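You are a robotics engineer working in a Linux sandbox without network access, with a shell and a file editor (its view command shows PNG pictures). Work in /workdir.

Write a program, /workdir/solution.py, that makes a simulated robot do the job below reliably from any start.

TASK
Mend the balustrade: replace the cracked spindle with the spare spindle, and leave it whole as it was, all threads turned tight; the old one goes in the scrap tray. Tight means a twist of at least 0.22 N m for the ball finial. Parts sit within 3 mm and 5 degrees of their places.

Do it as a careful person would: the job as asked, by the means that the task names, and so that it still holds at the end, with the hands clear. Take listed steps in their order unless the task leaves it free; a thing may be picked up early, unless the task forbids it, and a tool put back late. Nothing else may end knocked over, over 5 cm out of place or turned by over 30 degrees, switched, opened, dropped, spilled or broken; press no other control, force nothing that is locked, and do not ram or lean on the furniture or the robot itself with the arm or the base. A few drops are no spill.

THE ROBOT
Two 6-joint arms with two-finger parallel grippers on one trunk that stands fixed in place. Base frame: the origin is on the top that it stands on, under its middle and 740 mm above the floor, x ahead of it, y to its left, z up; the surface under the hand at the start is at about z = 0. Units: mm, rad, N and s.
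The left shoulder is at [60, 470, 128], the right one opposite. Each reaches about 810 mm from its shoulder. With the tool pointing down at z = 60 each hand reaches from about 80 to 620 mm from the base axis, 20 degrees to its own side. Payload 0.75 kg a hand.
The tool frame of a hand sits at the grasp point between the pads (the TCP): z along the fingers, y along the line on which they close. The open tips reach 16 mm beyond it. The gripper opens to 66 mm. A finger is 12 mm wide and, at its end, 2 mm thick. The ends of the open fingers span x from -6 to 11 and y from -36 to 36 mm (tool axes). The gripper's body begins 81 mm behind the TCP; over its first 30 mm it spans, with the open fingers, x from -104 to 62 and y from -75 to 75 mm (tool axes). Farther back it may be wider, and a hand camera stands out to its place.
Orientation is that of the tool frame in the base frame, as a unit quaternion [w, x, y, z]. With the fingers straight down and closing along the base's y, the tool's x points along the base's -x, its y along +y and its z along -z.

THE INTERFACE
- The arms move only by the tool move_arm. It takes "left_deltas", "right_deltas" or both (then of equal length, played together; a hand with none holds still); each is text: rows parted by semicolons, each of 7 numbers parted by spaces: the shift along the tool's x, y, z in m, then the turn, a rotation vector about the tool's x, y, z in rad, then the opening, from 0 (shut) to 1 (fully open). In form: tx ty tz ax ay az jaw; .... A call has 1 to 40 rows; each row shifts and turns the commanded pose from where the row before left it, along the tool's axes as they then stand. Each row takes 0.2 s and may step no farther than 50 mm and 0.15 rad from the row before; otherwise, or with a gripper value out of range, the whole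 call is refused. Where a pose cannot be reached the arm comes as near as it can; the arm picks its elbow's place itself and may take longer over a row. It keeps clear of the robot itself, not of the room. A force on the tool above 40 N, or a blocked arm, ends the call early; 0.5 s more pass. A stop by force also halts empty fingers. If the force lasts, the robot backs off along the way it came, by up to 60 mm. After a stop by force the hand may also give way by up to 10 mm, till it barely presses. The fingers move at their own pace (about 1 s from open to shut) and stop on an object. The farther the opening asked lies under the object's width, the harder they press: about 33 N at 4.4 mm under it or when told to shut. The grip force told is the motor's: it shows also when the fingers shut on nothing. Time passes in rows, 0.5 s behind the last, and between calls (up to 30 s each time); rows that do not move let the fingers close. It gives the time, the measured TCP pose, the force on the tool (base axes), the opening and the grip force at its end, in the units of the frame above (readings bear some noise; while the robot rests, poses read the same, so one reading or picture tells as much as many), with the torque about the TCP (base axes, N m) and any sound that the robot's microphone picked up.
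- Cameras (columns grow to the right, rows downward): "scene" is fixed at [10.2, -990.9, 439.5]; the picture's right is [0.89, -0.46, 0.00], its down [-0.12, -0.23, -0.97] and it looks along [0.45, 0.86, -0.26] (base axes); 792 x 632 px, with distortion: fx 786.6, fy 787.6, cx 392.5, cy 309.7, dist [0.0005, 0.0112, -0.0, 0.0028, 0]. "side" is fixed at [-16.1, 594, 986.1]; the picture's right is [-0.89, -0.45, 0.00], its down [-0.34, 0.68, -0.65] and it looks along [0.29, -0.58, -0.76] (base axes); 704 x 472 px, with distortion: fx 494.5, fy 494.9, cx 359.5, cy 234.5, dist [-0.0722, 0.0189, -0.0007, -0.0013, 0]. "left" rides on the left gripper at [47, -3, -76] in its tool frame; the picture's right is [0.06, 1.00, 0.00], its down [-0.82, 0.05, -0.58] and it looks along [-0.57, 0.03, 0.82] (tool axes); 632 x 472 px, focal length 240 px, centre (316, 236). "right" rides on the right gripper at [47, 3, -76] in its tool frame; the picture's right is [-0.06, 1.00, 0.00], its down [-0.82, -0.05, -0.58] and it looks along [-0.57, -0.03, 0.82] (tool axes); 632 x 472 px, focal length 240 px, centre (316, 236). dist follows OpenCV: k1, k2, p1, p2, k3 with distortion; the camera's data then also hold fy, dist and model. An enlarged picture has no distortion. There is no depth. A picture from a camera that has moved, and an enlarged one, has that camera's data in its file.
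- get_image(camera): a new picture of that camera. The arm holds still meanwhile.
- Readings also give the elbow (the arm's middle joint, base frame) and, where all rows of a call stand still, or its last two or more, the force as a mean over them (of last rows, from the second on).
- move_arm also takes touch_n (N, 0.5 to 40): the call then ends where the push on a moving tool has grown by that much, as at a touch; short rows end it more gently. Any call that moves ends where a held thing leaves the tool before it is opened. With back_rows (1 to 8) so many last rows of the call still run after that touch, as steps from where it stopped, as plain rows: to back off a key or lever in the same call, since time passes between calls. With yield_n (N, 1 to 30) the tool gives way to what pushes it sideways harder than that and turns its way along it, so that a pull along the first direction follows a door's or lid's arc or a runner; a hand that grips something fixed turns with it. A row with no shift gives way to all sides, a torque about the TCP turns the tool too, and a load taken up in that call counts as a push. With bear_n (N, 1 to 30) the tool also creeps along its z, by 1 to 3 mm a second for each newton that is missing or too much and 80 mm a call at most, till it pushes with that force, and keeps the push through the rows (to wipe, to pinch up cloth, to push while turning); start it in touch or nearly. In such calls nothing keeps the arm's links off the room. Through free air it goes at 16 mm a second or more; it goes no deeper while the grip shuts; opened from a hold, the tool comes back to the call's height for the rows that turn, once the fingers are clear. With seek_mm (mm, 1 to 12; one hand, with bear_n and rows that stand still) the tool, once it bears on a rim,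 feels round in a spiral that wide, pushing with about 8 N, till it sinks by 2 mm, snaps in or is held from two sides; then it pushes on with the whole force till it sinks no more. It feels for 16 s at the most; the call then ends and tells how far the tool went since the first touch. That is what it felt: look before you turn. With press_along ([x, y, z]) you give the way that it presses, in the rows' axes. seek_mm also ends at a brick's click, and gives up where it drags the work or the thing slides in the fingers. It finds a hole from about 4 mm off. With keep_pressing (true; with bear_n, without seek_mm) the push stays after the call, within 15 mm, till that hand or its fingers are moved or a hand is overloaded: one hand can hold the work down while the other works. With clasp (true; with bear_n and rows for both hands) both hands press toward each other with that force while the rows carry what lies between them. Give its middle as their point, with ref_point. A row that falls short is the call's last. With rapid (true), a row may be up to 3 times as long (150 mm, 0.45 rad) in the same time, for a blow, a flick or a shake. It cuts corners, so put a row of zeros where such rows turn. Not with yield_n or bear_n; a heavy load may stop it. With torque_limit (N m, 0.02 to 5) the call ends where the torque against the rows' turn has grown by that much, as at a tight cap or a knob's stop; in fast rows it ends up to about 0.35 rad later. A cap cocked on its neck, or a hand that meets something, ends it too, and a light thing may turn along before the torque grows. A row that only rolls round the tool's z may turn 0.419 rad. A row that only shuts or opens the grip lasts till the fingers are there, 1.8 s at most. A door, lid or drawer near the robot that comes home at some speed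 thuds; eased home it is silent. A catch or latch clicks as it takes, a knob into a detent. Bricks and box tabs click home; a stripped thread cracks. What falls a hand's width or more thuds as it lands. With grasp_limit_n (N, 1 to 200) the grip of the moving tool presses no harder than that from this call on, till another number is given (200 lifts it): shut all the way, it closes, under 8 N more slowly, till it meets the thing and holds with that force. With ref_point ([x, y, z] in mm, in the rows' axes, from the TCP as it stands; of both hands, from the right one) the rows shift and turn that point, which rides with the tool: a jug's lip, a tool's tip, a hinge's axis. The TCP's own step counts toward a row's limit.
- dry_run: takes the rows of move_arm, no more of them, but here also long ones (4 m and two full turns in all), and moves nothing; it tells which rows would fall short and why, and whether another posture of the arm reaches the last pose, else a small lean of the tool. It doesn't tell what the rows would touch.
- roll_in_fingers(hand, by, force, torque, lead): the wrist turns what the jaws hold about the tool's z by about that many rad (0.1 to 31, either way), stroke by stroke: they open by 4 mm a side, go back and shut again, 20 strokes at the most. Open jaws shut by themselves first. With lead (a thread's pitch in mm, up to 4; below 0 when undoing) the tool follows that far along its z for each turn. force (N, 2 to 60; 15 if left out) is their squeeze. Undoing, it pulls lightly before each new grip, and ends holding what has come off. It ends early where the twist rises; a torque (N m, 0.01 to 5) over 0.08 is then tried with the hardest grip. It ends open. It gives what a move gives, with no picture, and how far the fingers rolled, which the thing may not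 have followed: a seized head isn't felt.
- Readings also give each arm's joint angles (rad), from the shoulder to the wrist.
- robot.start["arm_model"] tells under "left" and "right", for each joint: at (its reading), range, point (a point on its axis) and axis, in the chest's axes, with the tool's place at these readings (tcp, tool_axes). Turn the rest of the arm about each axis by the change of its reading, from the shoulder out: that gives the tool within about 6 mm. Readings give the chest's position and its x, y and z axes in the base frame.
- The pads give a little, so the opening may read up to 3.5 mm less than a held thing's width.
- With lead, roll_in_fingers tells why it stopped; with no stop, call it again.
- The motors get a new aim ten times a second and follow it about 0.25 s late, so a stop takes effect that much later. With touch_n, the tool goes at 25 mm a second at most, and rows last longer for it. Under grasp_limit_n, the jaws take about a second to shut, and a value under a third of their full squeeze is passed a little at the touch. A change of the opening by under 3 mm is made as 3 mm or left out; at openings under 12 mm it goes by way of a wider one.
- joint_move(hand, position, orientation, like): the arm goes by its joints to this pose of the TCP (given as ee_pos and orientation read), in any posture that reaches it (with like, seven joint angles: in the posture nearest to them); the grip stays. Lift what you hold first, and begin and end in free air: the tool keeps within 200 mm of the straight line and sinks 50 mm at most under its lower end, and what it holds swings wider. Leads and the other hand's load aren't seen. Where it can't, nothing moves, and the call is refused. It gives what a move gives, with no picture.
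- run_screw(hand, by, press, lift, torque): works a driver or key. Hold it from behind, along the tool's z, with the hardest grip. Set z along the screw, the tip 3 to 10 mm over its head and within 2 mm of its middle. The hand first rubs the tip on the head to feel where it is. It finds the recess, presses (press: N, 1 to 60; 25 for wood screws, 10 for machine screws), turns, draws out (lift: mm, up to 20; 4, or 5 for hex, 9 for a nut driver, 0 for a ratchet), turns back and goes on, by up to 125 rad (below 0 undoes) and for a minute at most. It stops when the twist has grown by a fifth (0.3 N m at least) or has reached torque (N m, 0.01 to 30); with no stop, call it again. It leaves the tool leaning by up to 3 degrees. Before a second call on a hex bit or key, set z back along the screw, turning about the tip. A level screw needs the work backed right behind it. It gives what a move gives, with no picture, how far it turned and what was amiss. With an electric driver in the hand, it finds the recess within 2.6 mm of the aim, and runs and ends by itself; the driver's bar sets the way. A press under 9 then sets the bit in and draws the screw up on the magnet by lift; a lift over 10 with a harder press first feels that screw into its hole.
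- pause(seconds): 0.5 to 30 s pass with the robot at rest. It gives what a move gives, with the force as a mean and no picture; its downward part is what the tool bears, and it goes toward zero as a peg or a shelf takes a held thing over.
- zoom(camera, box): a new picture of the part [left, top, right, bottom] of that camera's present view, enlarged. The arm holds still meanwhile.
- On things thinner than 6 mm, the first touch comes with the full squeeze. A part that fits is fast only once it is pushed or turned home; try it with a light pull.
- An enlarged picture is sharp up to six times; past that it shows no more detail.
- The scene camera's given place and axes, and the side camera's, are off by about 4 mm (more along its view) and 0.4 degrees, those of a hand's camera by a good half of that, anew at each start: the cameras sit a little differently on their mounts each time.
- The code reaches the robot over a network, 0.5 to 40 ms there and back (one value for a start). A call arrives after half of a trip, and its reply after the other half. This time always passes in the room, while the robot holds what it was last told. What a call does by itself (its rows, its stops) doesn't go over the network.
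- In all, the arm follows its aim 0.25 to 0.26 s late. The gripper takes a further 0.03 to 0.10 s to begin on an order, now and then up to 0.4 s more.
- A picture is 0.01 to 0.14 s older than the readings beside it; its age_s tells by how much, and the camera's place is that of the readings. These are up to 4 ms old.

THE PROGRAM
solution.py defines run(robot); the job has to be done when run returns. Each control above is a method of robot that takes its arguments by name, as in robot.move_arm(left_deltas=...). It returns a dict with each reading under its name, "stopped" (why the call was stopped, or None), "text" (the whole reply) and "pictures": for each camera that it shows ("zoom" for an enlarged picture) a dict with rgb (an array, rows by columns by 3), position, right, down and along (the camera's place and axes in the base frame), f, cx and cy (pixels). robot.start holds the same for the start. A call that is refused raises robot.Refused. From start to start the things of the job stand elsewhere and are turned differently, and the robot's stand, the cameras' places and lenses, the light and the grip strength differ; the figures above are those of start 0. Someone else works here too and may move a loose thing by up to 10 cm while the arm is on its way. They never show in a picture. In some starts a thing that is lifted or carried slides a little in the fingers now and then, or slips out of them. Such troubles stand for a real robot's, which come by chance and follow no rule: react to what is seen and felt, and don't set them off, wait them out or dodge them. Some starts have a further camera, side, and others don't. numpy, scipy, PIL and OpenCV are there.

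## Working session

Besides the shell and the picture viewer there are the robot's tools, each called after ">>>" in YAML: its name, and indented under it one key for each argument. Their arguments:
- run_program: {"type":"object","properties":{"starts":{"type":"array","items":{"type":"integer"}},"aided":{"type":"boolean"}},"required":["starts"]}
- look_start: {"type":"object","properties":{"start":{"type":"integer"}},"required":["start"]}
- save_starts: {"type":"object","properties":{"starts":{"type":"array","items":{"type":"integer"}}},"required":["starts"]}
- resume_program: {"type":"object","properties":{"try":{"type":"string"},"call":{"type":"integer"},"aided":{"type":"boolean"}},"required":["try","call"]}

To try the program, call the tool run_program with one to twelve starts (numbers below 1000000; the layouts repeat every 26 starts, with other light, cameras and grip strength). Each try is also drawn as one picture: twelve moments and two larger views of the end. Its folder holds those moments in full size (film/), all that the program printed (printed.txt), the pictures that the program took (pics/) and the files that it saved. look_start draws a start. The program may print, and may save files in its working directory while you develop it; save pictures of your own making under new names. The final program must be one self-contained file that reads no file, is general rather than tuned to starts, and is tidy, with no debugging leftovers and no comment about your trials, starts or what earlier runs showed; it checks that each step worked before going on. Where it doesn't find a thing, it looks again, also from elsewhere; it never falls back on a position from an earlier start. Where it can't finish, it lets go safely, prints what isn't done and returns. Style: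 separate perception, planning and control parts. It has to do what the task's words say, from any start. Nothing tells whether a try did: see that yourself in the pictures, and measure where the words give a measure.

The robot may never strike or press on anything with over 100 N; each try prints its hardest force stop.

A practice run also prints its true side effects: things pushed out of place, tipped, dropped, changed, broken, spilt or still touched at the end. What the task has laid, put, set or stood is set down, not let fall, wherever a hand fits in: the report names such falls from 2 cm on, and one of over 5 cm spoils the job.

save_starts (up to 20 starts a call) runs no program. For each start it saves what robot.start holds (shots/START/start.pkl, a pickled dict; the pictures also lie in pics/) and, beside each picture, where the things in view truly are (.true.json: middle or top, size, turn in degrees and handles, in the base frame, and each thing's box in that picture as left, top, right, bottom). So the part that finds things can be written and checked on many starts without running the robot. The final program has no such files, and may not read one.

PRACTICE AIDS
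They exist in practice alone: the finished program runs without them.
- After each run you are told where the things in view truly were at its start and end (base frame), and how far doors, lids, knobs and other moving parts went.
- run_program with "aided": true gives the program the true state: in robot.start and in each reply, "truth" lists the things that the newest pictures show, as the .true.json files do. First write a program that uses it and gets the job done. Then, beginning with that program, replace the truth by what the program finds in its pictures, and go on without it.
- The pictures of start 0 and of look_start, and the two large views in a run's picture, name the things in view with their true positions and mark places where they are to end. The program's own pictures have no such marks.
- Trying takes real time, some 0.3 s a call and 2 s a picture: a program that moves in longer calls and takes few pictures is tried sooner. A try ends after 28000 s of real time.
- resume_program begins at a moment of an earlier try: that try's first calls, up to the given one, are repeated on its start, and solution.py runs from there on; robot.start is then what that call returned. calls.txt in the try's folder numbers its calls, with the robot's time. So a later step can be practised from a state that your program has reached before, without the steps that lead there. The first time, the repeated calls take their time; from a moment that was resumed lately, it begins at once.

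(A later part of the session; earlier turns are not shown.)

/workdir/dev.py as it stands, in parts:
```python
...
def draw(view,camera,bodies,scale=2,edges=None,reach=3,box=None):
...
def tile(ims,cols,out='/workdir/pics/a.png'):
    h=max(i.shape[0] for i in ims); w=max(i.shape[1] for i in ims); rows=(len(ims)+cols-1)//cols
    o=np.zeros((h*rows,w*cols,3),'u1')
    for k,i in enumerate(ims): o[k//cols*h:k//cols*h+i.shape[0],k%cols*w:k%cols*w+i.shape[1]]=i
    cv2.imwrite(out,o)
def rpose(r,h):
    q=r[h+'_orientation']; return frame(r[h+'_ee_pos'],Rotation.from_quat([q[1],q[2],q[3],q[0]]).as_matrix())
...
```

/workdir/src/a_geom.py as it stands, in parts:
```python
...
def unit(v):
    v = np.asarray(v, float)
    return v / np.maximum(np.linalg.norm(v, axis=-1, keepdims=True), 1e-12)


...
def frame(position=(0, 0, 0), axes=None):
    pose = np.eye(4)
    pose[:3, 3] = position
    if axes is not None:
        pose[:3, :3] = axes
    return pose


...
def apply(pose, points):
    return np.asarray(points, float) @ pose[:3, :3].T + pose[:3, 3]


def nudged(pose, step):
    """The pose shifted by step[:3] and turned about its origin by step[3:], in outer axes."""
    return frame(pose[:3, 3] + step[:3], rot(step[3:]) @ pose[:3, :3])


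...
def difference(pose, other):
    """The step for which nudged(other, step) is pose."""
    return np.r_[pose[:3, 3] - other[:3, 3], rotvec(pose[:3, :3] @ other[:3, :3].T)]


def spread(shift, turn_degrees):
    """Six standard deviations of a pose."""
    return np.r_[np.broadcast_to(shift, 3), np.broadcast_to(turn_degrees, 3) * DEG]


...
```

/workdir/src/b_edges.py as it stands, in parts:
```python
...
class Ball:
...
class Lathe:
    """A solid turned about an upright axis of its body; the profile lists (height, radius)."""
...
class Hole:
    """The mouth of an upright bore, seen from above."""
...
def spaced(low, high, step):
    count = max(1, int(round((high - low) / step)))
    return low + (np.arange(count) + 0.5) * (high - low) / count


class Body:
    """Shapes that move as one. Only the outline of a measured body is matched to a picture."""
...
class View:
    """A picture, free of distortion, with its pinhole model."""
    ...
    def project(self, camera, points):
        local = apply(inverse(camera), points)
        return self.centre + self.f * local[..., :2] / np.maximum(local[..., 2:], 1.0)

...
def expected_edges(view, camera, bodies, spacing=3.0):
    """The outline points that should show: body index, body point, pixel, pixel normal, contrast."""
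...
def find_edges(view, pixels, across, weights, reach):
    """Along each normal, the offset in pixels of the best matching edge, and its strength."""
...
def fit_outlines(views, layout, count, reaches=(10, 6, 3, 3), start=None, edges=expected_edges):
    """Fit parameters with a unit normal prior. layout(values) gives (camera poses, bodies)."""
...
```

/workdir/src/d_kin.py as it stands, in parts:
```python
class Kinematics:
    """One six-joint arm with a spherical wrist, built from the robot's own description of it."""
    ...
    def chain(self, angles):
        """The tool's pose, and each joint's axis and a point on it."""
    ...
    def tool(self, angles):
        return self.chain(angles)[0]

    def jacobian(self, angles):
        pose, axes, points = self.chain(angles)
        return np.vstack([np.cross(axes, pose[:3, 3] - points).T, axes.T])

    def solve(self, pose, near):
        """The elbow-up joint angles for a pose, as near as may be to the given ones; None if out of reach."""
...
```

View /workdir/pics/a.png

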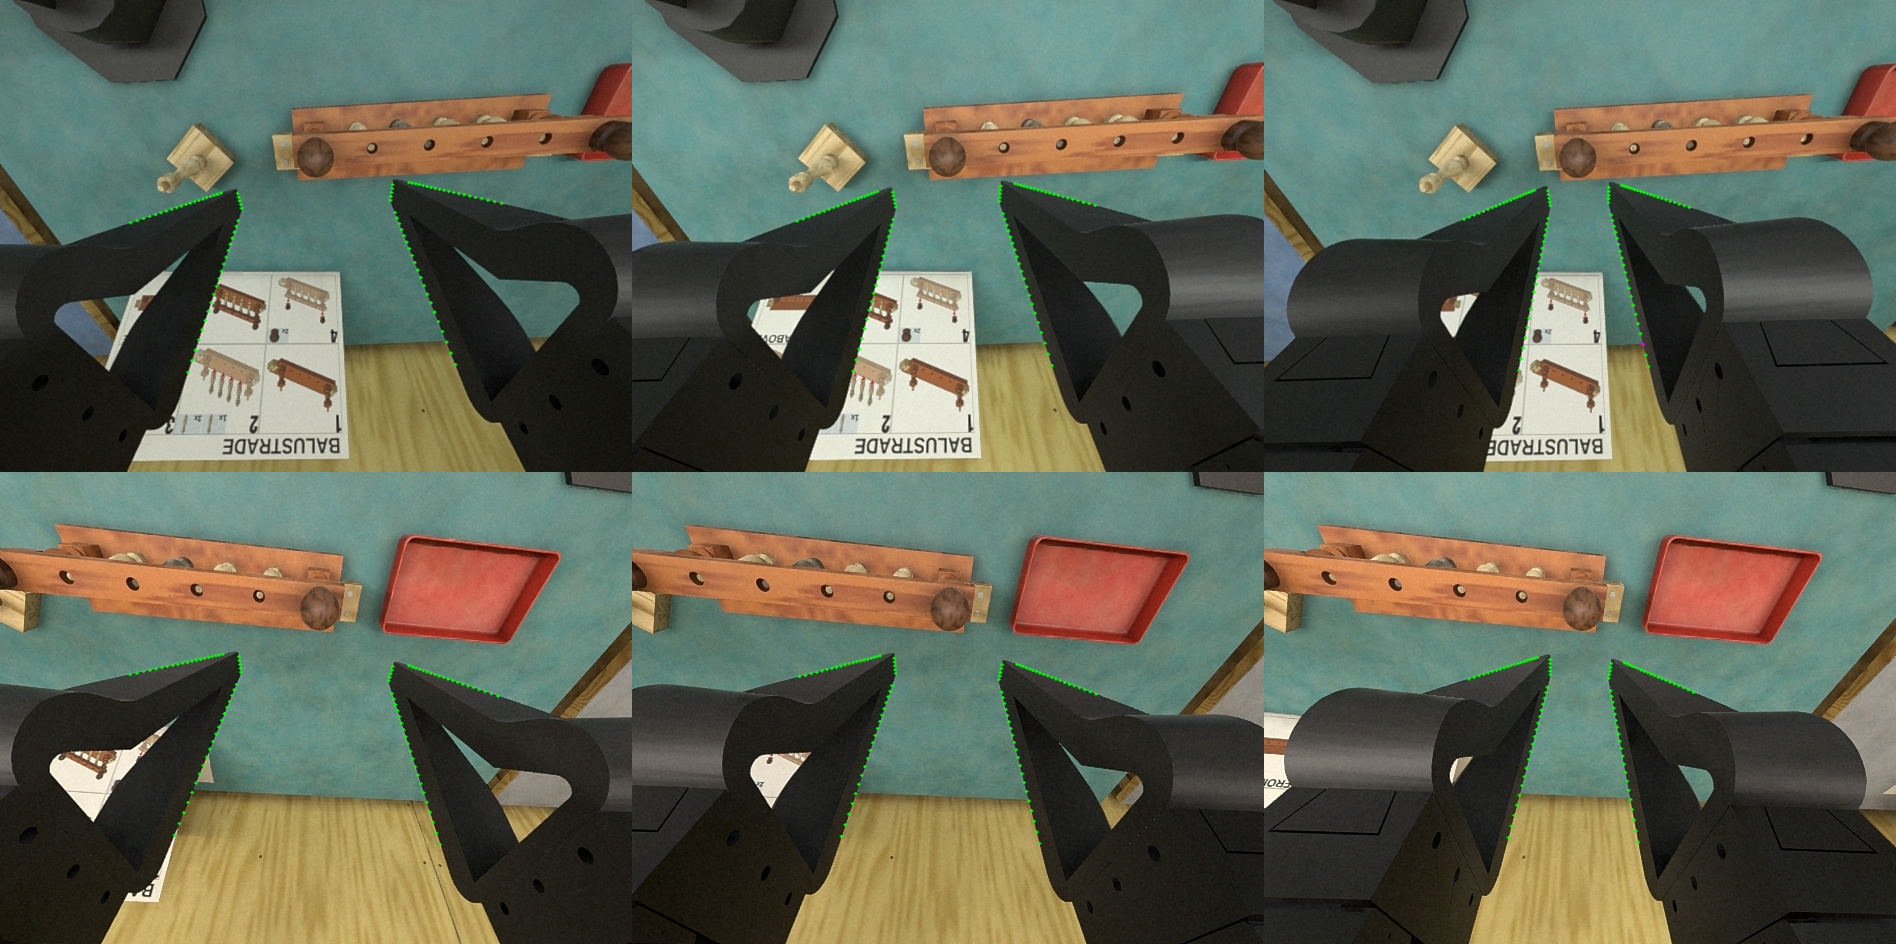

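```bash
cd /workdir; cat > src/c_models.py <<'E'

# ======================================================================================
# Perception: the gripper and the parts of the job
# ======================================================================================

# Straight edges of the finger on the tool's +y side, from its gripping face: tip, far side, back.
FINGER_EDGES = np.array([[[6.5, 0.15, 15.4], [-0.5, 0.0, 14.95]],
                         [[-3.4, 0.66, 9.0], [-22.9, 6.06, -45.0]],
                         [[9.8, 4.5, 9.2], [16.15, 18.26, -22.2]]])
FINGER_HULLS = (np.array([[8.8, 0, 15.5], [-1.4, 0, 15.5], [8.7, 2, 15.5], [-29, 7.5, -62], [-25, 8, -72],
                          [23, 33, -56], [22, 6, -48]]),
                np.array([[x, y, z] for x, z in ((22, -47), (30, -50), (34, -57), (30, -70), (-20, -70))
                          for y in (6, 38)]))


def finger_points(points, side, gap):
    return points * [1, side, 1] + [0, side * gap / 2, 0]


def hide_fingers(view, mount, gap):
    """Mark the pixels that the hand's own fingers cover."""
    for side in (-1, 1):
        for hull in FINGER_HULLS:
            pixels = view.project(mount, finger_points(hull, side, gap))
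            cv2.fillConvexPoly(view.blind, cv2.convexHull(np.round(pixels).astype(np.int32)), 1)
    view.blind = cv2.dilate(view.blind, np.ones((5, 5), np.uint8))


def fit_mount(view, mount, gap):
    """Where a hand's camera truly sits on its tool, from the edges of the fingers."""
    scale = spread(2.2, 0.2)

    def edges(_, camera, __):
        points, ahead, inside = [], [], []
        for side in (-1, 1):
            for start, end in FINGER_EDGES:
                share = spaced(0, 1, 1.2 / np.linalg.norm(end - start))[:, None]
                points.append(finger_points(start + share * (end - start), side, gap))
                ahead.append(finger_points(start + (share + 0.01) * (end - start), side, gap))
                inside.append(finger_points(np.tile([6, 4, -10], (len(share), 1)), side, gap))
        pixels, ahead, inside = (view.project(camera, np.vstack(p)) for p in (points, ahead, inside))
        across = unit(ahead - pixels)[:, ::-1] * [1, -1]
        across *= np.sign(np.sum(across * (pixels - inside), 1))[:, None]
        return np.zeros(len(pixels), int), np.vstack(points), pixels, across, np.tile([0, 0, -0.8], (len(pixels), 1))

    def layout(values):
        return [nudged(mount, values * scale)], [Body([], np.eye(4))]

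    fit = fit_outlines([view], layout, 6, (30, 14, 6, 3, 3), edges=edges)
    return nudged(mount, fit.values * scale), fit

E
cat > t5.py <<'E'
from dev import *
M=pickle.load(open('mounts.pkl','rb'))
D0=dict(bx0=-30,bx1=70,by=178,bh=22,cx=25,cy1=205,cy0=170,ch=36,hr=6.0,ballz=164,ballr=17,rw=16,rl=168,rz=138,ccx=20)
def shapes(D):
    S=[Box([(D['bx0']+D['bx1'])/2,0,D['bh']/2],[D['bx1']-D['bx0'],2*D['by'],D['bh']],'wood'),Box([0,0,D['rz']-8],[2*D['rw'],2*D['rl'],16],'wood')]
    for s in(-1,1):
        S+=[Box([D['ccx'],s*(D['cy1']+D['cy0'])/2,D['ch']/2],[2*D['cx'],D['cy1']-D['cy0'],D['ch']],'pale'),
            Box([0,s*145,72],[28,28,100],'wood',False),Ball([0,s*145,D['ballz']],D['ballr'],'dark'),Lathe([0,s*145,138],[(0,13),(10,13)],'dark',False)]
    for y in(-87,-29,29,87): S+=[Lathe([0,y,22],[(0,11),(99,11)],'other',False),Hole([0,y,D['rz']],D['hr'])]
    return S
if __name__=='__main__':
  data=[]; ims=[]
  for s in (1,3,9,12):
    log,_,st=pickle.load(open(f'runs/005_start{s}/log.pkl','rb'))
    B=frame([t for t in st['truth'] if t['name']=='top rail'][0]['centre']); B[2,3]=0
    for h in ('right','left'):
        L=[(r,View(p)) for hh,r,p in log if hh==h]
        mt,f=fit_mount(L[0][1],M[h],66); print(s,h,difference(mt,M[h])*[1,1,1,57,57,57],f.share,np.sqrt(np.diag(f.covariance))*spread(2.2,11.4))
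        for i,(r,v) in enumerate(L):
            if i in(1,2,3): continue
            hide_fingers(v,mt,r[h+'_finger_gap']); T=rpose(r,h); sc=spread(10,3); bodies=[Body(shapes(D0),B)]
            t=time.time(); f=fit_outlines([v],lambda x:([nudged(T,x*sc)@mt],bodies),6,(40,25,15,8,4,3,3)); 
            print('   ',np.round(f.values*sc*[1,1,1,57,57,57],1),f.matched,round(f.share,2),np.sqrt(np.diag(f.covariance))*sc*[1,1,1,57,57,57],round(time.time()-t,2)) if s==3 or f.share<0.6 else 0
            data.append((s,h,r,v,mt,nudged(T,f.values*sc),B,f.share))
            if s==3 and i in (0,6,10): ims.append(draw(v,nudged(T,f.values*sc)@mt,bodies,1))
  tile(ims,3); pickle.dump([(s,h,r,mt,T,B,sh) for s,h,r,v,mt,T,B,sh in data],open('fits.pkl','wb'))
E
time python3 t5.py
```

```text
1 right [ 1.89  0.72 -3.38  0.13 -0.09  0.08] 1.0 [0.16 0.24 0.23 0.11 0.14 0.09]
1 left [-0.14 -0.87  1.54 -0.25  0.04  0.23] 1.0 [0.14 0.22 0.21 0.11 0.13 0.09]
3 right [-0.13  1.12  3.47  0.11  0.02  0.3 ] 1.0 [0.13 0.22 0.21 0.11 0.13 0.09]
    [ 2.6  0.9  1.2 -1.5 -1.3  0.3] 242 0.81 [0.43 0.51 0.56 0.15 0.09 0.06] 0.05
    [ 1.9  1.   0.7 -1.6 -1.4  0.8] 257 0.83 [0.25 0.27 0.39 0.12 0.07 0.05] 0.05
    [ 2.5  1.7 -1.3 -1.8 -1.5  0.7] 171 0.76 [0.26 0.29 0.52 0.13 0.08 0.1 ] 0.04
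    [ 1.8  1.4 -1.3 -1.6 -1.6  0.7] 272 0.67 [0.22 0.23 0.4  0.09 0.08 0.06] 0.06
    [ 1.6  1.4 -0.8 -1.8 -1.6  0.9] 184 0.76 [0.36 0.35 0.6  0.14 0.13 0.09] 0.05
    [ 2.8  0.1  0.3 -1.9 -1.4  0.8] 238 0.66 [0.42 0.43 0.58 0.11 0.11 0.07] 0.06
    [ 1.5 -0.  -1.4 -0.8 -1.5  0.7] 241 0.82 [0.18 0.28 0.29 0.1  0.06 0.04] 0.05
    [ 0.9  1.4  0.4 -1.2 -1.3  0.3] 330 0.84 [0.17 0.41 0.29 0.16 0.05 0.05] 0.06
    [ 2.7  1.2  1.8 -1.1 -1.8  1.1] 182 0.74 [0.43 0.34 0.38 0.1  0.1  0.07] 0.05
    [ 0.7  3.8 -3.6 -1.  -1.7  1. ] 181 0.74 [0.42 0.42 0.67 0.16 0.1  0.1 ] 0.05
    [-0.2  3.9 -3.4 -0.8 -1.9  0.9] 120 0.56 [0.3  0.59 0.72 0.21 0.1  0.18] 0.04
    [ 2.2  1.1  1.4 -1.5 -1.2  0.2] 245 0.83 [0.44 0.52 0.55 0.15 0.09 0.06] 0.05
3 left [ 1.8  -0.1  -3.6   0.11  0.01 -0.3 ] 0.9939759036144579 [0.16 0.25 0.23 0.12 0.14 0.09]
    [ 2.6 -5.   0.7  1.1 -2.4  1.8] 240 0.86 [0.43 0.57 0.6  0.16 0.08 0.06] 0.05
    [ 2.4 -4.  -0.1  1.2 -2.6  1.1] 246 0.81 [0.26 0.26 0.37 0.11 0.07 0.05] 0.06
    [ 2.9 -4.4 -2.1  1.3 -2.5  1.1] 166 0.74 [0.31 0.37 0.6  0.15 0.09 0.11] 0.04
    [ 2.5 -4.2 -1.8  1.1 -2.7  1. ] 336 0.82 [0.23 0.25 0.4  0.09 0.07 0.04] 0.06
    [ 2.  -4.8 -2.2  1.5 -2.9  0.9] 197 0.82 [0.32 0.31 0.56 0.14 0.12 0.09] 0.04
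    [ 3.2 -2.9 -1.5  1.5 -2.6  1.1] 282 0.82 [0.4  0.42 0.56 0.11 0.1  0.06] 0.05
    [ 1.8 -3.6 -2.8  0.2 -2.9  1.2] 232 0.87 [0.22 0.27 0.42 0.11 0.07 0.05] 0.05
    [ 1.1 -6.2 -0.9  0.9 -2.6  1.6] 314 0.79 [0.2  0.33 0.29 0.12 0.06 0.04] 0.06
    [ 2.5 -4.7  1.2 -0.  -2.6  0.5] 209 0.81 [0.42 0.34 0.37 0.1  0.09 0.06] 0.05
    [ 0.3 -6.4 -3.2  0.1 -2.   0.6] 210 0.94 [0.35 0.4  0.66 0.17 0.08 0.09] 0.05
    [-1.3 -6.5 -3.  -0.2 -2.2  0.5] 171 0.84 [0.3  0.46 0.6  0.16 0.08 0.11] 0.04
    [ 2.8 -4.9  0.6  0.9 -2.4  1.7] 238 0.84 [0.42 0.54 0.58 0.15 0.08 0.06] 0.05
9 right [ 0.08 -0.35 -0.6   0.2   0.06 -0.02] 1.0 [0.15 0.23 0.22 0.11 0.13 0.09]
    [-2.3  4.7  1.7  2.4  1.5 -2.8] 114 0.55 [0.4  0.53 0.72 0.16 0.1  0.16] 0.04
9 left [ 0.23 -2.27  1.06 -0.17 -0.01 -0.05] 1.0 [0.14 0.23 0.22 0.11 0.13 0.09]
12 right [-1.66  1.33  1.15  0.07 -0.18 -0.  ] 0.9819277108433735 [0.14 0.21 0.21 0.11 0.13 0.08]
    [-6.7 -2.  -7.7 -0.5 -0.1 -1. ] 134 0.56 [0.57 0.83 0.75 0.23 0.13 0.12] 0.05
12 left [-0.33  1.22  3.04 -0.05  0.02 -0.2 ] 1.0 [0.13 0.22 0.21 0.11 0.13 0.09]
    [-7.3 11.4 -2.7  3.  -2.   1.6] 155 0.57 [0.38 0.96 0.55 0.39 0.1  0.12] 0.05
real	0m5.738s
user	0m5.641s
sys	0m0.272s
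```

View /workdir/pics/a.png

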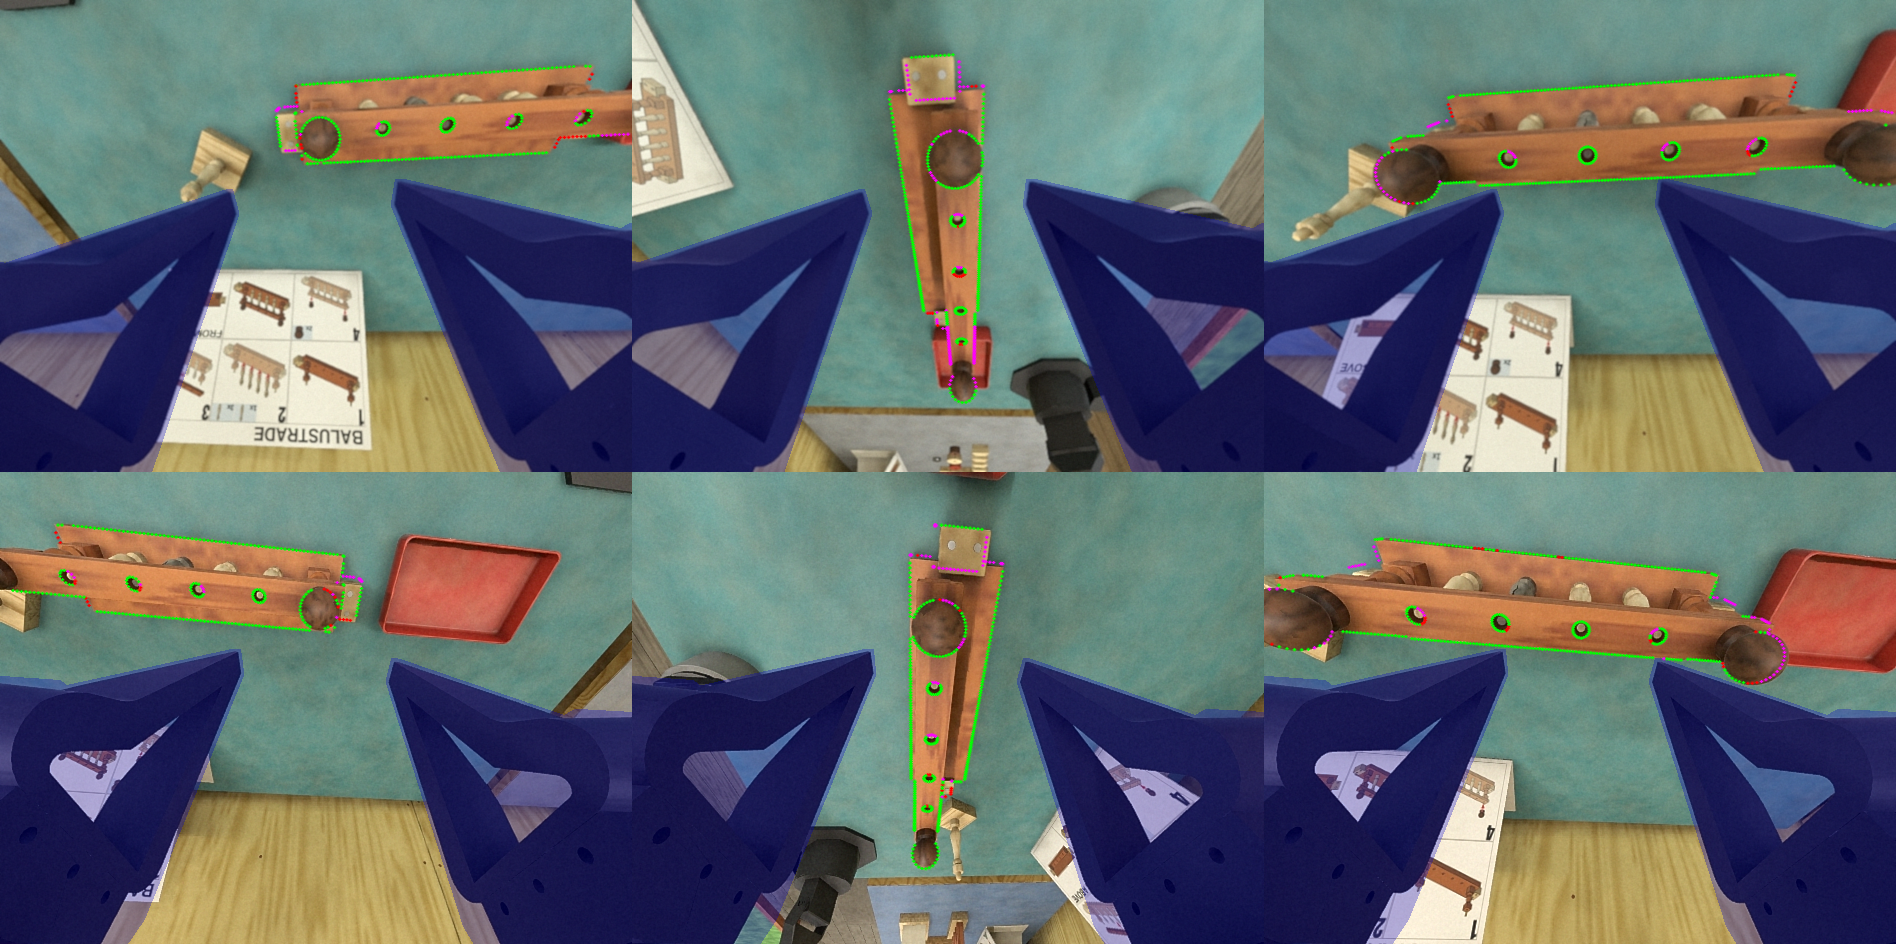

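```bash
cd /workdir; cat > t6.py <<'E'
from t5 import *
fits=pickle.load(open('fits.pkl','rb')); views=[]
for s in (1,3,9,12):
    log,_,st=pickle.load(open(f'runs/005_start{s}/log.pkl','rb'))
    for h in ('right','left'):
        views+=[View(p) for i,(hh,r,p) in enumerate([l for l in log if l[0]==h]) if i not in(1,2,3)]
data=[]
for v,(s,h,r,mt,T,B,sh) in zip(views,fits):
    hide_fingers(v,mt,66)
    if sh>0.7: data.append([v,mt,T,B])
data=data[::2]; print(len(data))
sc=spread(10,3)
def score(D,update=False):
    tot=0;n=0
    for d in data:
        v,mt,T,B=d; bodies=[Body(shapes(D),B)]
        f=fit_outlines([v],lambda x:([nudged(T,x*sc)@mt],bodies),6,(4,3)); T2=nudged(T,f.values*sc)
        if update: d[2]=T2
        o,l,p,a,w=expected_edges(v,T2@mt,bodies); off,st=find_edges(v,p,a,w,3)
        tot+=np.sum((st>0.3)/(1+(off/0.6)**2)); n+=len(p)
    return tot/n
D=dict(D0); D.update(by=175,cx=22.5,ccx=22.5,cy0=168)
for step in (2,1,0.4):
    for k in ('by','cx','ccx','cy0','cy1','ch','bx0','bx1','bh','hr','ballz','ballr','rw','rl'):
        st=step*(0.3 if k in('hr','ballr','rw') else 1)
        y=[score({**D,k:D[k]+a*st}) for a in(-1,0,1)]; c=y[0]+y[2]-2*y[1]
        D[k]+=st*(np.clip((y[0]-y[2])/(2*c),-1.5,1.5) if c<0 else np.sign(y[2]-y[0]))
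    print(score(D,True),{k:round(float(v),2) for k,v in D.items()})
E
time python3 t6.py
```

```text
41
0.7549433797816033 {'bx0': -29.86, 'bx1': 70.07, 'by': 175.54, 'bh': 21.92, 'cx': 22.92, 'cy1': 204.73, 'cy0': 166.0, 'ch': 35.26, 'hr': 5.1, 'ballz': 164.38, 'ballr': 17.03, 'rw': 15.96, 'rl': 167.7, 'rz': 138.0, 'ccx': 24.5}
0.7885037468849563 {'bx0': -29.73, 'bx1': 69.98, 'by': 175.3, 'bh': 21.89, 'cx': 23.66, 'cy1': 204.33, 'cy0': 166.12, 'ch': 33.76, 'hr': 5.4, 'ballz': 164.46, 'ballr': 17.12, 'rw': 16.0, 'rl': 167.66, 'rz': 138.0, 'ccx': 24.48}
0.7977556475359978 {'bx0': -29.86, 'bx1': 69.99, 'by': 175.18, 'bh': 21.97, 'cx': 23.78, 'cy1': 204.32, 'cy0': 165.57, 'ch': 33.44, 'hr': 5.56, 'ballz': 164.37, 'ballr': 17.17, 'rw': 16.07, 'rl': 167.81, 'rz': 138.0, 'ccx': 24.69}
real	1m26.147s
user	1m26.106s
sys	0m0.188s
```

```bash
cd /workdir; sed -i 's/^D0=.*/D0=dict(bx0=-30,bx1=70,by=175,bh=22,cx=24,cy1=204.3,cy0=165.3,ch=33.5,hr=5.55,ballz=164.3,ballr=17.1,rw=16,rl=168,rz=138,ccx=24.8)/' t5.py; python3 t5.py > /dev/null; cat > t7.py <<'E'
from dev import *
fits=pickle.load(open('fits.pkl','rb'))
d=pickle.load(open('shots/0/start.pkl','rb'))
K={h:Kinematics(d['arm_model'][h],frame([0,0,128])) for h in('left','right')}
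U=np.array([1,1,1,57.3,57.3,57.3])
def grav(k,q):
    T,ax,pt=k.chain(q)
    ms=[(0.8,(pt[1]+pt[2])/2,1),(0.6,(pt[2]+pt[4])/2,2),(0.9,apply(T,[-5,0,-120]),5)]
    return np.array([sum(np.cross(p-pt[j],[0,0,-m*9.81e-3])@ax[j] for m,p,last in ms if last>=j) for j in range(6)])
G={}
for s,h,r,mt,T,B,sh in fits:
    if sh>0.6:
        P=rpose(r,h); q=K[h].solve(P,np.zeros(6)); G.setdefault((s,h),[]).append((q,K[h].jacobian(q),difference(T,P),grav(K[h],q),P))
W=1/spread(0.4,0.15)
for key,L in G.items():
    print(key,len(L))
    for name,F in (('off',lambda q,J,g,P:J),('off+grav',lambda q,J,g,P:np.c_[J,(J*g)[:,[1,2,4]]]),('off+tool+base',lambda q,J,g,P:np.c_[J,np.r_[P[:3,:3],np.zeros((3,3))]*100,np.r_[np.eye(3),np.zeros((3,3))]*100]),('all',lambda q,J,g,P:np.c_[J,(J*g)[:,[1,2,4]],np.r_[P[:3,:3],np.zeros((3,3))]*100,np.r_[np.eye(3),np.zeros((3,3))]*100])):
        A=np.vstack([F(q,J,g,P)*W[:,None] for q,J,e,g,P in L]); b=np.concatenate([e*W for q,J,e,g,P in L])
        x=np.linalg.solve(A.T@A+np.eye(A.shape[1])/0.03**2,A.T@b); res=(b-A@x).reshape(-1,6)/W*U
        print('  ',name,np.round(x*1000),'rms',res.std(0))
np.set_printoptions(precision=1)
for key in [(12,'left'),(9,'right')]:
  for q,J,e,g,P in G[key]: print(q,e*U,'joint',np.linalg.solve(J,e)*1000,g)
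E
python3 t7.py
```

```text
(1, 'right') 13
   off [-28.   2.  -0.  55.  15. -27.] rms [0.88 0.5  0.49 0.14 0.13 0.09]
   off+grav [-28.   3. -20.  55.  15. -27.  -0.   6. -10.] rms [0.88 0.46 0.37 0.14 0.14 0.09]
   off+tool+base [-16.  -1.   5.  56.  12. -15.  -6.  -1.  11.  35. -20.  18.] rms [0.24 0.22 0.54 0.1  0.12 0.06]
   all [-15.   1. -31.  56.  13. -14.  -0.  10. -14.  -8.  -1.  11.  31. -27.  18.] rms [0.21 0.15 0.34 0.1  0.12 0.06]
(1, 'left') 10
   off [ 22.  21. -21. -64.   9.  -3.] rms [0.56 0.41 0.74 0.08 0.16 0.07]
   off+grav [ 22.  31. -41. -64.  11.  -3.  -1.   5. -11.] rms [0.55 0.43 0.3  0.14 0.17 0.07]
   off+tool+base [ 20.   5.  -0. -64.   6.  -4.  -5.   1.  10.   2. -39.  -2.] rms [0.14 0.13 0.29 0.08 0.15 0.06]
   all [ 20.  10. -13. -64.   6.  -4.  -0.   3.   0.  -6.   1.  14.  -1. -33.   6.] rms [0.13 0.09 0.21 0.07 0.16 0.06]
(3, 'right') 12
   off [ 14.  13. -15. -35.   9.  -3.] rms [0.56 0.51 0.68 0.07 0.16 0.11]
   off+grav [ 14.  17. -42. -35.  10.  -3.  -1.   8. -19.] rms [0.54 0.41 0.39 0.09 0.17 0.1 ]
   off+tool+base [ 15.   3.  -2. -36.   7.  -1.  -6.   0.  15.  17.  18.  12.] rms [0.19 0.22 0.56 0.07 0.17 0.1 ]
   all [ 16.   4. -34. -36.   7.  -1.   0.   8. -15.  -7.   0.  12.  15.  12.  11.] rms [0.17 0.2  0.37 0.07 0.17 0.09]
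(3, 'left') 12
   off [ 24.   9.  -5. -48. -17.  37.] rms [0.85 0.42 0.5  0.12 0.2  0.05]
   off+grav [ 24.  11. -30. -49. -16.  37.  -0.   7. -21.] rms [0.78 0.26 0.31 0.17 0.19 0.05]
   off+tool+base [ 16.   3.   4. -49. -19.  30.  -6.  -0.  13. -21. -30.  11.] rms [0.16 0.12 0.49 0.12 0.17 0.07]
   all [ 17.   2. -24. -49. -18.  30.   0.   7. -10.  -8.  -0.  14. -22. -26.  12.] rms [0.14 0.08 0.29 0.11 0.17 0.07]
(9, 'right') 13
   off [  4.  -6.   6.  14. -20.  60.] rms [0.35 0.7  0.51 0.15 0.18 0.08]
   off+grav [  4. -10.  -1.  14. -20.  60.   1.   2. -13.] rms [0.29 0.55 0.5  0.19 0.16 0.08]
   off+tool+base [ -1.  -2.  -1.  14. -18.  56.  -4.   0.  12. -24.  -4.   8.] rms [0.28 0.39 0.52 0.14 0.17 0.09]
   all [ -0.  -1. -18.  14. -18.  56.   0.   5.  -6.  -5.   1.  13. -26.  -8.   9.] rms [0.27 0.37 0.48 0.14 0.17 0.09]
(9, 'left') 11
   off [ -8.   6.  -4.  13.  13. -41.] rms [0.65 0.52 0.45 0.07 0.12 0.04]
   off+grav [ -8.   9. -12.  13.  14. -41.  -0.   2. -11.] rms [0.67 0.37 0.38 0.09 0.13 0.04]
   off+tool+base [ -3.   3.  -1.  13.  13. -36.  -7.  -0.  15.  21.   9.   8.] rms [0.24 0.2  0.44 0.07 0.14 0.04]
   all [ -3.   7. -19.  13.  13. -36.  -0.   4.  -7.  -8.  -1.  13.  17.  15.  10.] rms [0.22 0.2  0.36 0.07 0.14 0.04]
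(12, 'right') 13
   off [-29.  15. -14.  25.  35.  -3.] rms [1.15 0.69 1.08 0.21 0.21 0.13]
   off+grav [-29.  26. -32.  25.  36.  -2.  -2.   5.  -1.] rms [1.03 0.81 0.4  0.28 0.19 0.13]
   off+tool+base [ -6.  -5.  12.  25.  29.  19.  -6.   0.  16. 103. -11.  21.] rms [0.17 0.17 0.43 0.08 0.08 0.08]
   all [ -6.  -1. -17.  25.  29.  19.  -0.   8. -13.  -7.   1.  14.  97. -19.  23.] rms [0.17 0.13 0.27 0.07 0.07 0.09]
(12, 'left') 11
   off [-23.  21. -31.  -3.  73.   1.] rms [1.7  0.71 1.14 0.23 0.28 0.2 ]
   off+grav [-23.  39. -43.  -3.  74.   1.  -3.   3.   1.] rms [1.59 0.91 0.54 0.27 0.28 0.2 ]
   off+tool+base [  5.   1.  -4.  -4.  68.  29.  -8.   1.  18. 138.  21.   9.] rms [0.37 0.31 0.43 0.13 0.12 0.12]
   all [  5.  12. -18.  -4.  67.  28.  -1.   3.  -6.  -8.   1.  16. 129.  32.  18.] rms [0.36 0.31 0.39 0.12 0.12 0.12]
[ 1.1  0.4  0.8 -0.   2.   1. ] [ 7.  13.1  0.7  3.2  1.9  1.6] joint [-29.2  27.8 -46.    0.6  83.3  -1.2] [ 0.   6.3  3.3  0.   0.  -0. ]
[ 1.   0.3  1.2 -0.   1.7  1. ] [ 6.5 12.2  0.4  3.3  1.8  1.5] joint [-25.6  23.9 -36.2  -2.7  77.7  -1.6] [ 0.   6.3  3.5  0.   0.  -0. ]
[ 1.   0.3  1.1 -0.   1.7  0.2] [ 6.8 11.4 -0.6  3.4  1.7  1.5] joint [-24.4  27.7 -38.3  -4.6  77.4   0.1] [ 0.   6.3  3.5  0.   0.  -0. ]
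[ 1.   0.3  1.1 -0.   1.7 -0.5] [ 5.7 11.7 -0.2  3.3  1.6  1.5] joint [-22.3  23.3 -33.4  -5.9  74.8   1.7] [ 0.   6.2  3.5 -0.   0.  -0. ]
[ 1.   0.3  1.2 -0.   1.7 -1.3] [ 5.5 11.7  0.1  3.5  1.5  1.4] joint [-20.5  24.5 -35.9  -8.5  78.3   2.3] [ 0.   6.2  3.5 -0.  -0.   0. ]
[ 1.   0.1  1.3 -0.   1.7 -0.6] [ 5.5 11.3  0.1  3.3  1.9  1.3] joint [-25.6  25.6 -32.8  -5.5  73.1  -4. ] [ 0.   5.3  3.5 -0.   0.   0. ]
[ 1.1  0.7  0.5 -0.   2.   1.4] [ 5.7 13.2  0.   3.1  1.5  1.5] joint [-21.   27.7 -49.9  -3.4  81.8   2.8] [ 0.   7.7  3.3  0.  -0.  -0. ]
[ 1.1 -0.   1.6 -0.2  1.3  0.6] [10.1 11.8 -3.3  2.8  1.7  1.8] joint [-38.4  17.9 -20.7  11.2  56.3 -20.1] [ 0.   4.8  3.7  0.2  0.2 -0. ]
[ 1.1  0.3  1.3  0.1  1.1 -0.2] [ 6.6 10.  -5.5  3.1  2.1  0.8] joint [-23.9  20.1 -30.8  10.1  75.4  -4.6] [ 0.   6.4  3.9 -0.   0.4 -0. ]
[ 1.1  0.4  1.1  0.   1.1 -0.1] [ 7.6  9.2 -6.5  3.2  2.1  0.9] joint [-22.8  24.1 -40.8  13.7  82.4  -4.4] [ 0.   7.2  3.9 -0.   0.4 -0. ]
[ 1.1  0.4  0.8 -0.   2.   1. ] [ 6.8 13.   0.7  3.3  1.8  1.6] joint [-27.9  28.1 -46.3  -1.2  83.8  -1.4] [ 0.   6.3  3.3  0.   0.  -0. ]
[ 0.9  0.   1.3 -0.   1.8  0.9] [-1.6  3.5  0.7  1.6  0.1 -3.1] joint [ -0.9  -7.3   6.5  19.3 -19.3  58.4] [0.  4.6 3.4 0.  0.  0. ]
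[ 0.9 -0.   1.6 -0.   1.6  0.9] [-1.9  4.1  0.6  1.5 -0.1 -3.2] joint [  2.5  -7.5   6.8  15.7 -20.4  58.8] [ 0.   4.6  3.6  0.   0.  -0. ]
[ 0.9 -0.   1.6  0.   1.6  0.1] [-2.1  4.2  0.1  1.3 -0.1 -3.1] joint [  4.6  -6.3   7.1  13.4 -19.7  59.7] [0.  4.6 3.6 0.  0.  0. ]
[ 0.9 -0.   1.6 -0.   1.6 -0.7] [-2.4  4.5 -0.4  1.4 -0.4 -3.2] joint [  7.5  -8.7  11.5  10.2 -25.6  64. ] [ 0.   4.6  3.6 -0.   0.   0. ]
[ 0.9 -0.   1.6  0.   1.6 -1.5] [-2.1  3.9  1.1  1.3 -0.3 -3.2] joint [  5.4  -8.5   6.6  11.1 -19.3  62.4] [ 0.   4.6  3.5 -0.   0.   0. ]
[ 0.8 -0.2  1.6  0.   1.7 -0.8] [-1.8  4.5 -0.   1.2 -0.4 -3.2] joint [  7.9  -7.3   7.7  10.5 -20.5  64.4] [ 0.   3.8  3.5 -0.   0.   0. ]
[1.  0.2 1.2 0.  1.7 1.3] [-2.4  3.9  0.5  1.6 -0.2 -3.2] joint [  3.  -11.9  15.2  14.8 -28.1  59.7] [ 0.   5.9  3.5  0.   0.  -0. ]
[0.8 0.3 1.  0.2 2.  0.8] [-1.3  3.2  0.   0.6  0.1 -3.3] joint [ -1.5  -9.5  14.6  19.5 -23.   59.6] [ 0.   6.1  3.3 -0.1 -0.1 -0. ]
[ 1.1  0.3  1.1 -0.   1.7  1.1] [-2.9  4.7  1.5  1.4  0.2 -3.1] joint [  3.6  -3.6   0.3  15.9 -15.6  60.2] [ 0.   6.3  3.5  0.   0.  -0. ]
[ 1.  -0.3  1.9 -0.2  1.3  0.5] [-2.2  4.3  1.6  2.6  0.6 -2.7] joint [  2.9  -7.    4.   16.  -20.2  56.3] [ 0.   3.1  3.8  0.1  0.2 -0. ]
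[ 1.  -0.   1.6  0.1  1.  -0.3] [-1.7  4.   2.3  1.9  1.4 -2.9] joint [  5.5  -4.1   4.4   9.7 -21.   61.4] [ 0.   4.8  3.9 -0.1  0.4 -0. ]
[ 1.   0.1  1.5  0.1  0.9 -0.2] [-2.2  4.7  2.7  1.9  1.6 -2.9] joint [  8.2  -1.4   0.8   3.7 -20.4  67.2] [ 0.   5.5  4.  -0.1  0.4  0. ]
[0.9 0.  1.3 0.  1.9 0.9] [-1.4  3.3  0.5  1.6 -0.  -3. ] joint [ -1.2  -9.3   9.6  18.6 -22.8  56.8] [ 0.   4.6  3.4  0.   0.  -0. ]
```

```bash
cd /workdir; cat > t8.py <<'E'
from dev import *
np.set_printoptions(precision=1)
for s in (1,3,9,12):
    log,ml,st=pickle.load(open(f'runs/005_start{s}/log.pkl','rb'))
    for h in('right','left'):
        K=Kinematics(st['arm_model'][h],frame([0,0,128]))
        L=[m for m in ml if m[0]==h and m[3] is not None]
        A=[];b=[]
        for p,(hh,q,e1,e2) in zip(L,L[1:]):
            if abs(e2[0])>0.03: continue
            T1=K.tool(q); T0=K.tool(p[1]); qb=K.solve(nudged(T1,0.08*difference(T0,T1)),q); d=np.clip((q-qb)/0.002,-1,1)
            J=K.jacobian(q); G=np.eye(6); G[:3,3:]=-np.cross(np.eye(3),T1[:3,3]-[300,0,300]).T*-1; G=np.linalg.solve(J,G)
            A+=[np.c_[G,-np.diag(d)],np.c_[G,np.zeros((6,6))]]; b+=[e1,e2]
        A=np.vstack(A);b=np.concatenate(b); x=np.linalg.lstsq(A,b,rcond=None)[0]; r=(b-A@x).reshape(-1,2,6)*1000
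        print(s,h,x[:3],x[3:6]*57,'w',x[6:]*1000,'res',r[:,0].std(0),r[:,1].std(0))
E
python3 t8.py
```

```text
1 right [0.8 0.3 0.1] [-0.  -0.3 -0.2] w [ 3.3  6.9 10.5 -0.7  4.9  3.4] res [4.7 6.  7.7 2.5 4.1 3.9] [4.8 4.9 5.5 4.  2.8 3.7]
1 left [ 0.2 -1.1 -6.8] [ 1.1 -0.3  0. ] w [ 3.4 10.7  7.9  2.6  5.6  7.7] res [ 3.2  9.9 14.6  5.3  6.5  3.3] [4.7 4.9 6.9 5.1 5.1 4.2]
3 right [0.3 0.3 1.2] [0.3 0.1 0. ] w [3.9 5.3 3.5 2.  2.7 2.4] res [4.2 6.4 5.6 3.4 3.6 3.2] [3.5 4.7 5.2 4.1 4.  3.9]
3 left [-0.2 -0.3  1.8] [-0.4 -0.1  0.1] w [0.4 4.4 5.4 0.8 1.4 5.7] res [7.4 4.8 4.7 3.7 5.2 7.4] [5.1 5.2 5.7 5.7 4.2 4.8]
9 right [ 1.3  0.3 -0.7] [-0.   0.1 -0.2] w [ 4.7  3.8  6.9 -0.9  1.1  7. ] res [2.4 4.  3.8 4.2 3.2 3.7] [4.  3.6 4.4 3.6 4.  3.4]
9 left [ 0.4 -1.5 -5.9] [ 1.  -0.2  0. ] w [2.3 7.4 3.8 3.6 3.1 6.9] res [4.7 5.1 4.1 4.1 5.8 4.5] [5.4 5.1 4.3 4.4 4.  5. ]
12 right [0.4 0.3 0.8] [ 0.1 -0.1 -0.1] w [2.5 2.6 6.8 1.4 0.4 7. ] res [6.3 6.6 8.5 2.8 5.1 6.5] [4.7 4.2 5.3 4.2 2.3 4.4]
12 left [ 1.8 -2.9 -5. ] [ 0.8 -0.3  0. ] w [1.6 8.1 3.  1.9 3.2 5.5] res [6.  6.7 7.8 4.1 4.7 6. ] [5.6 4.3 5.  4.9 4.7 4.5]
```

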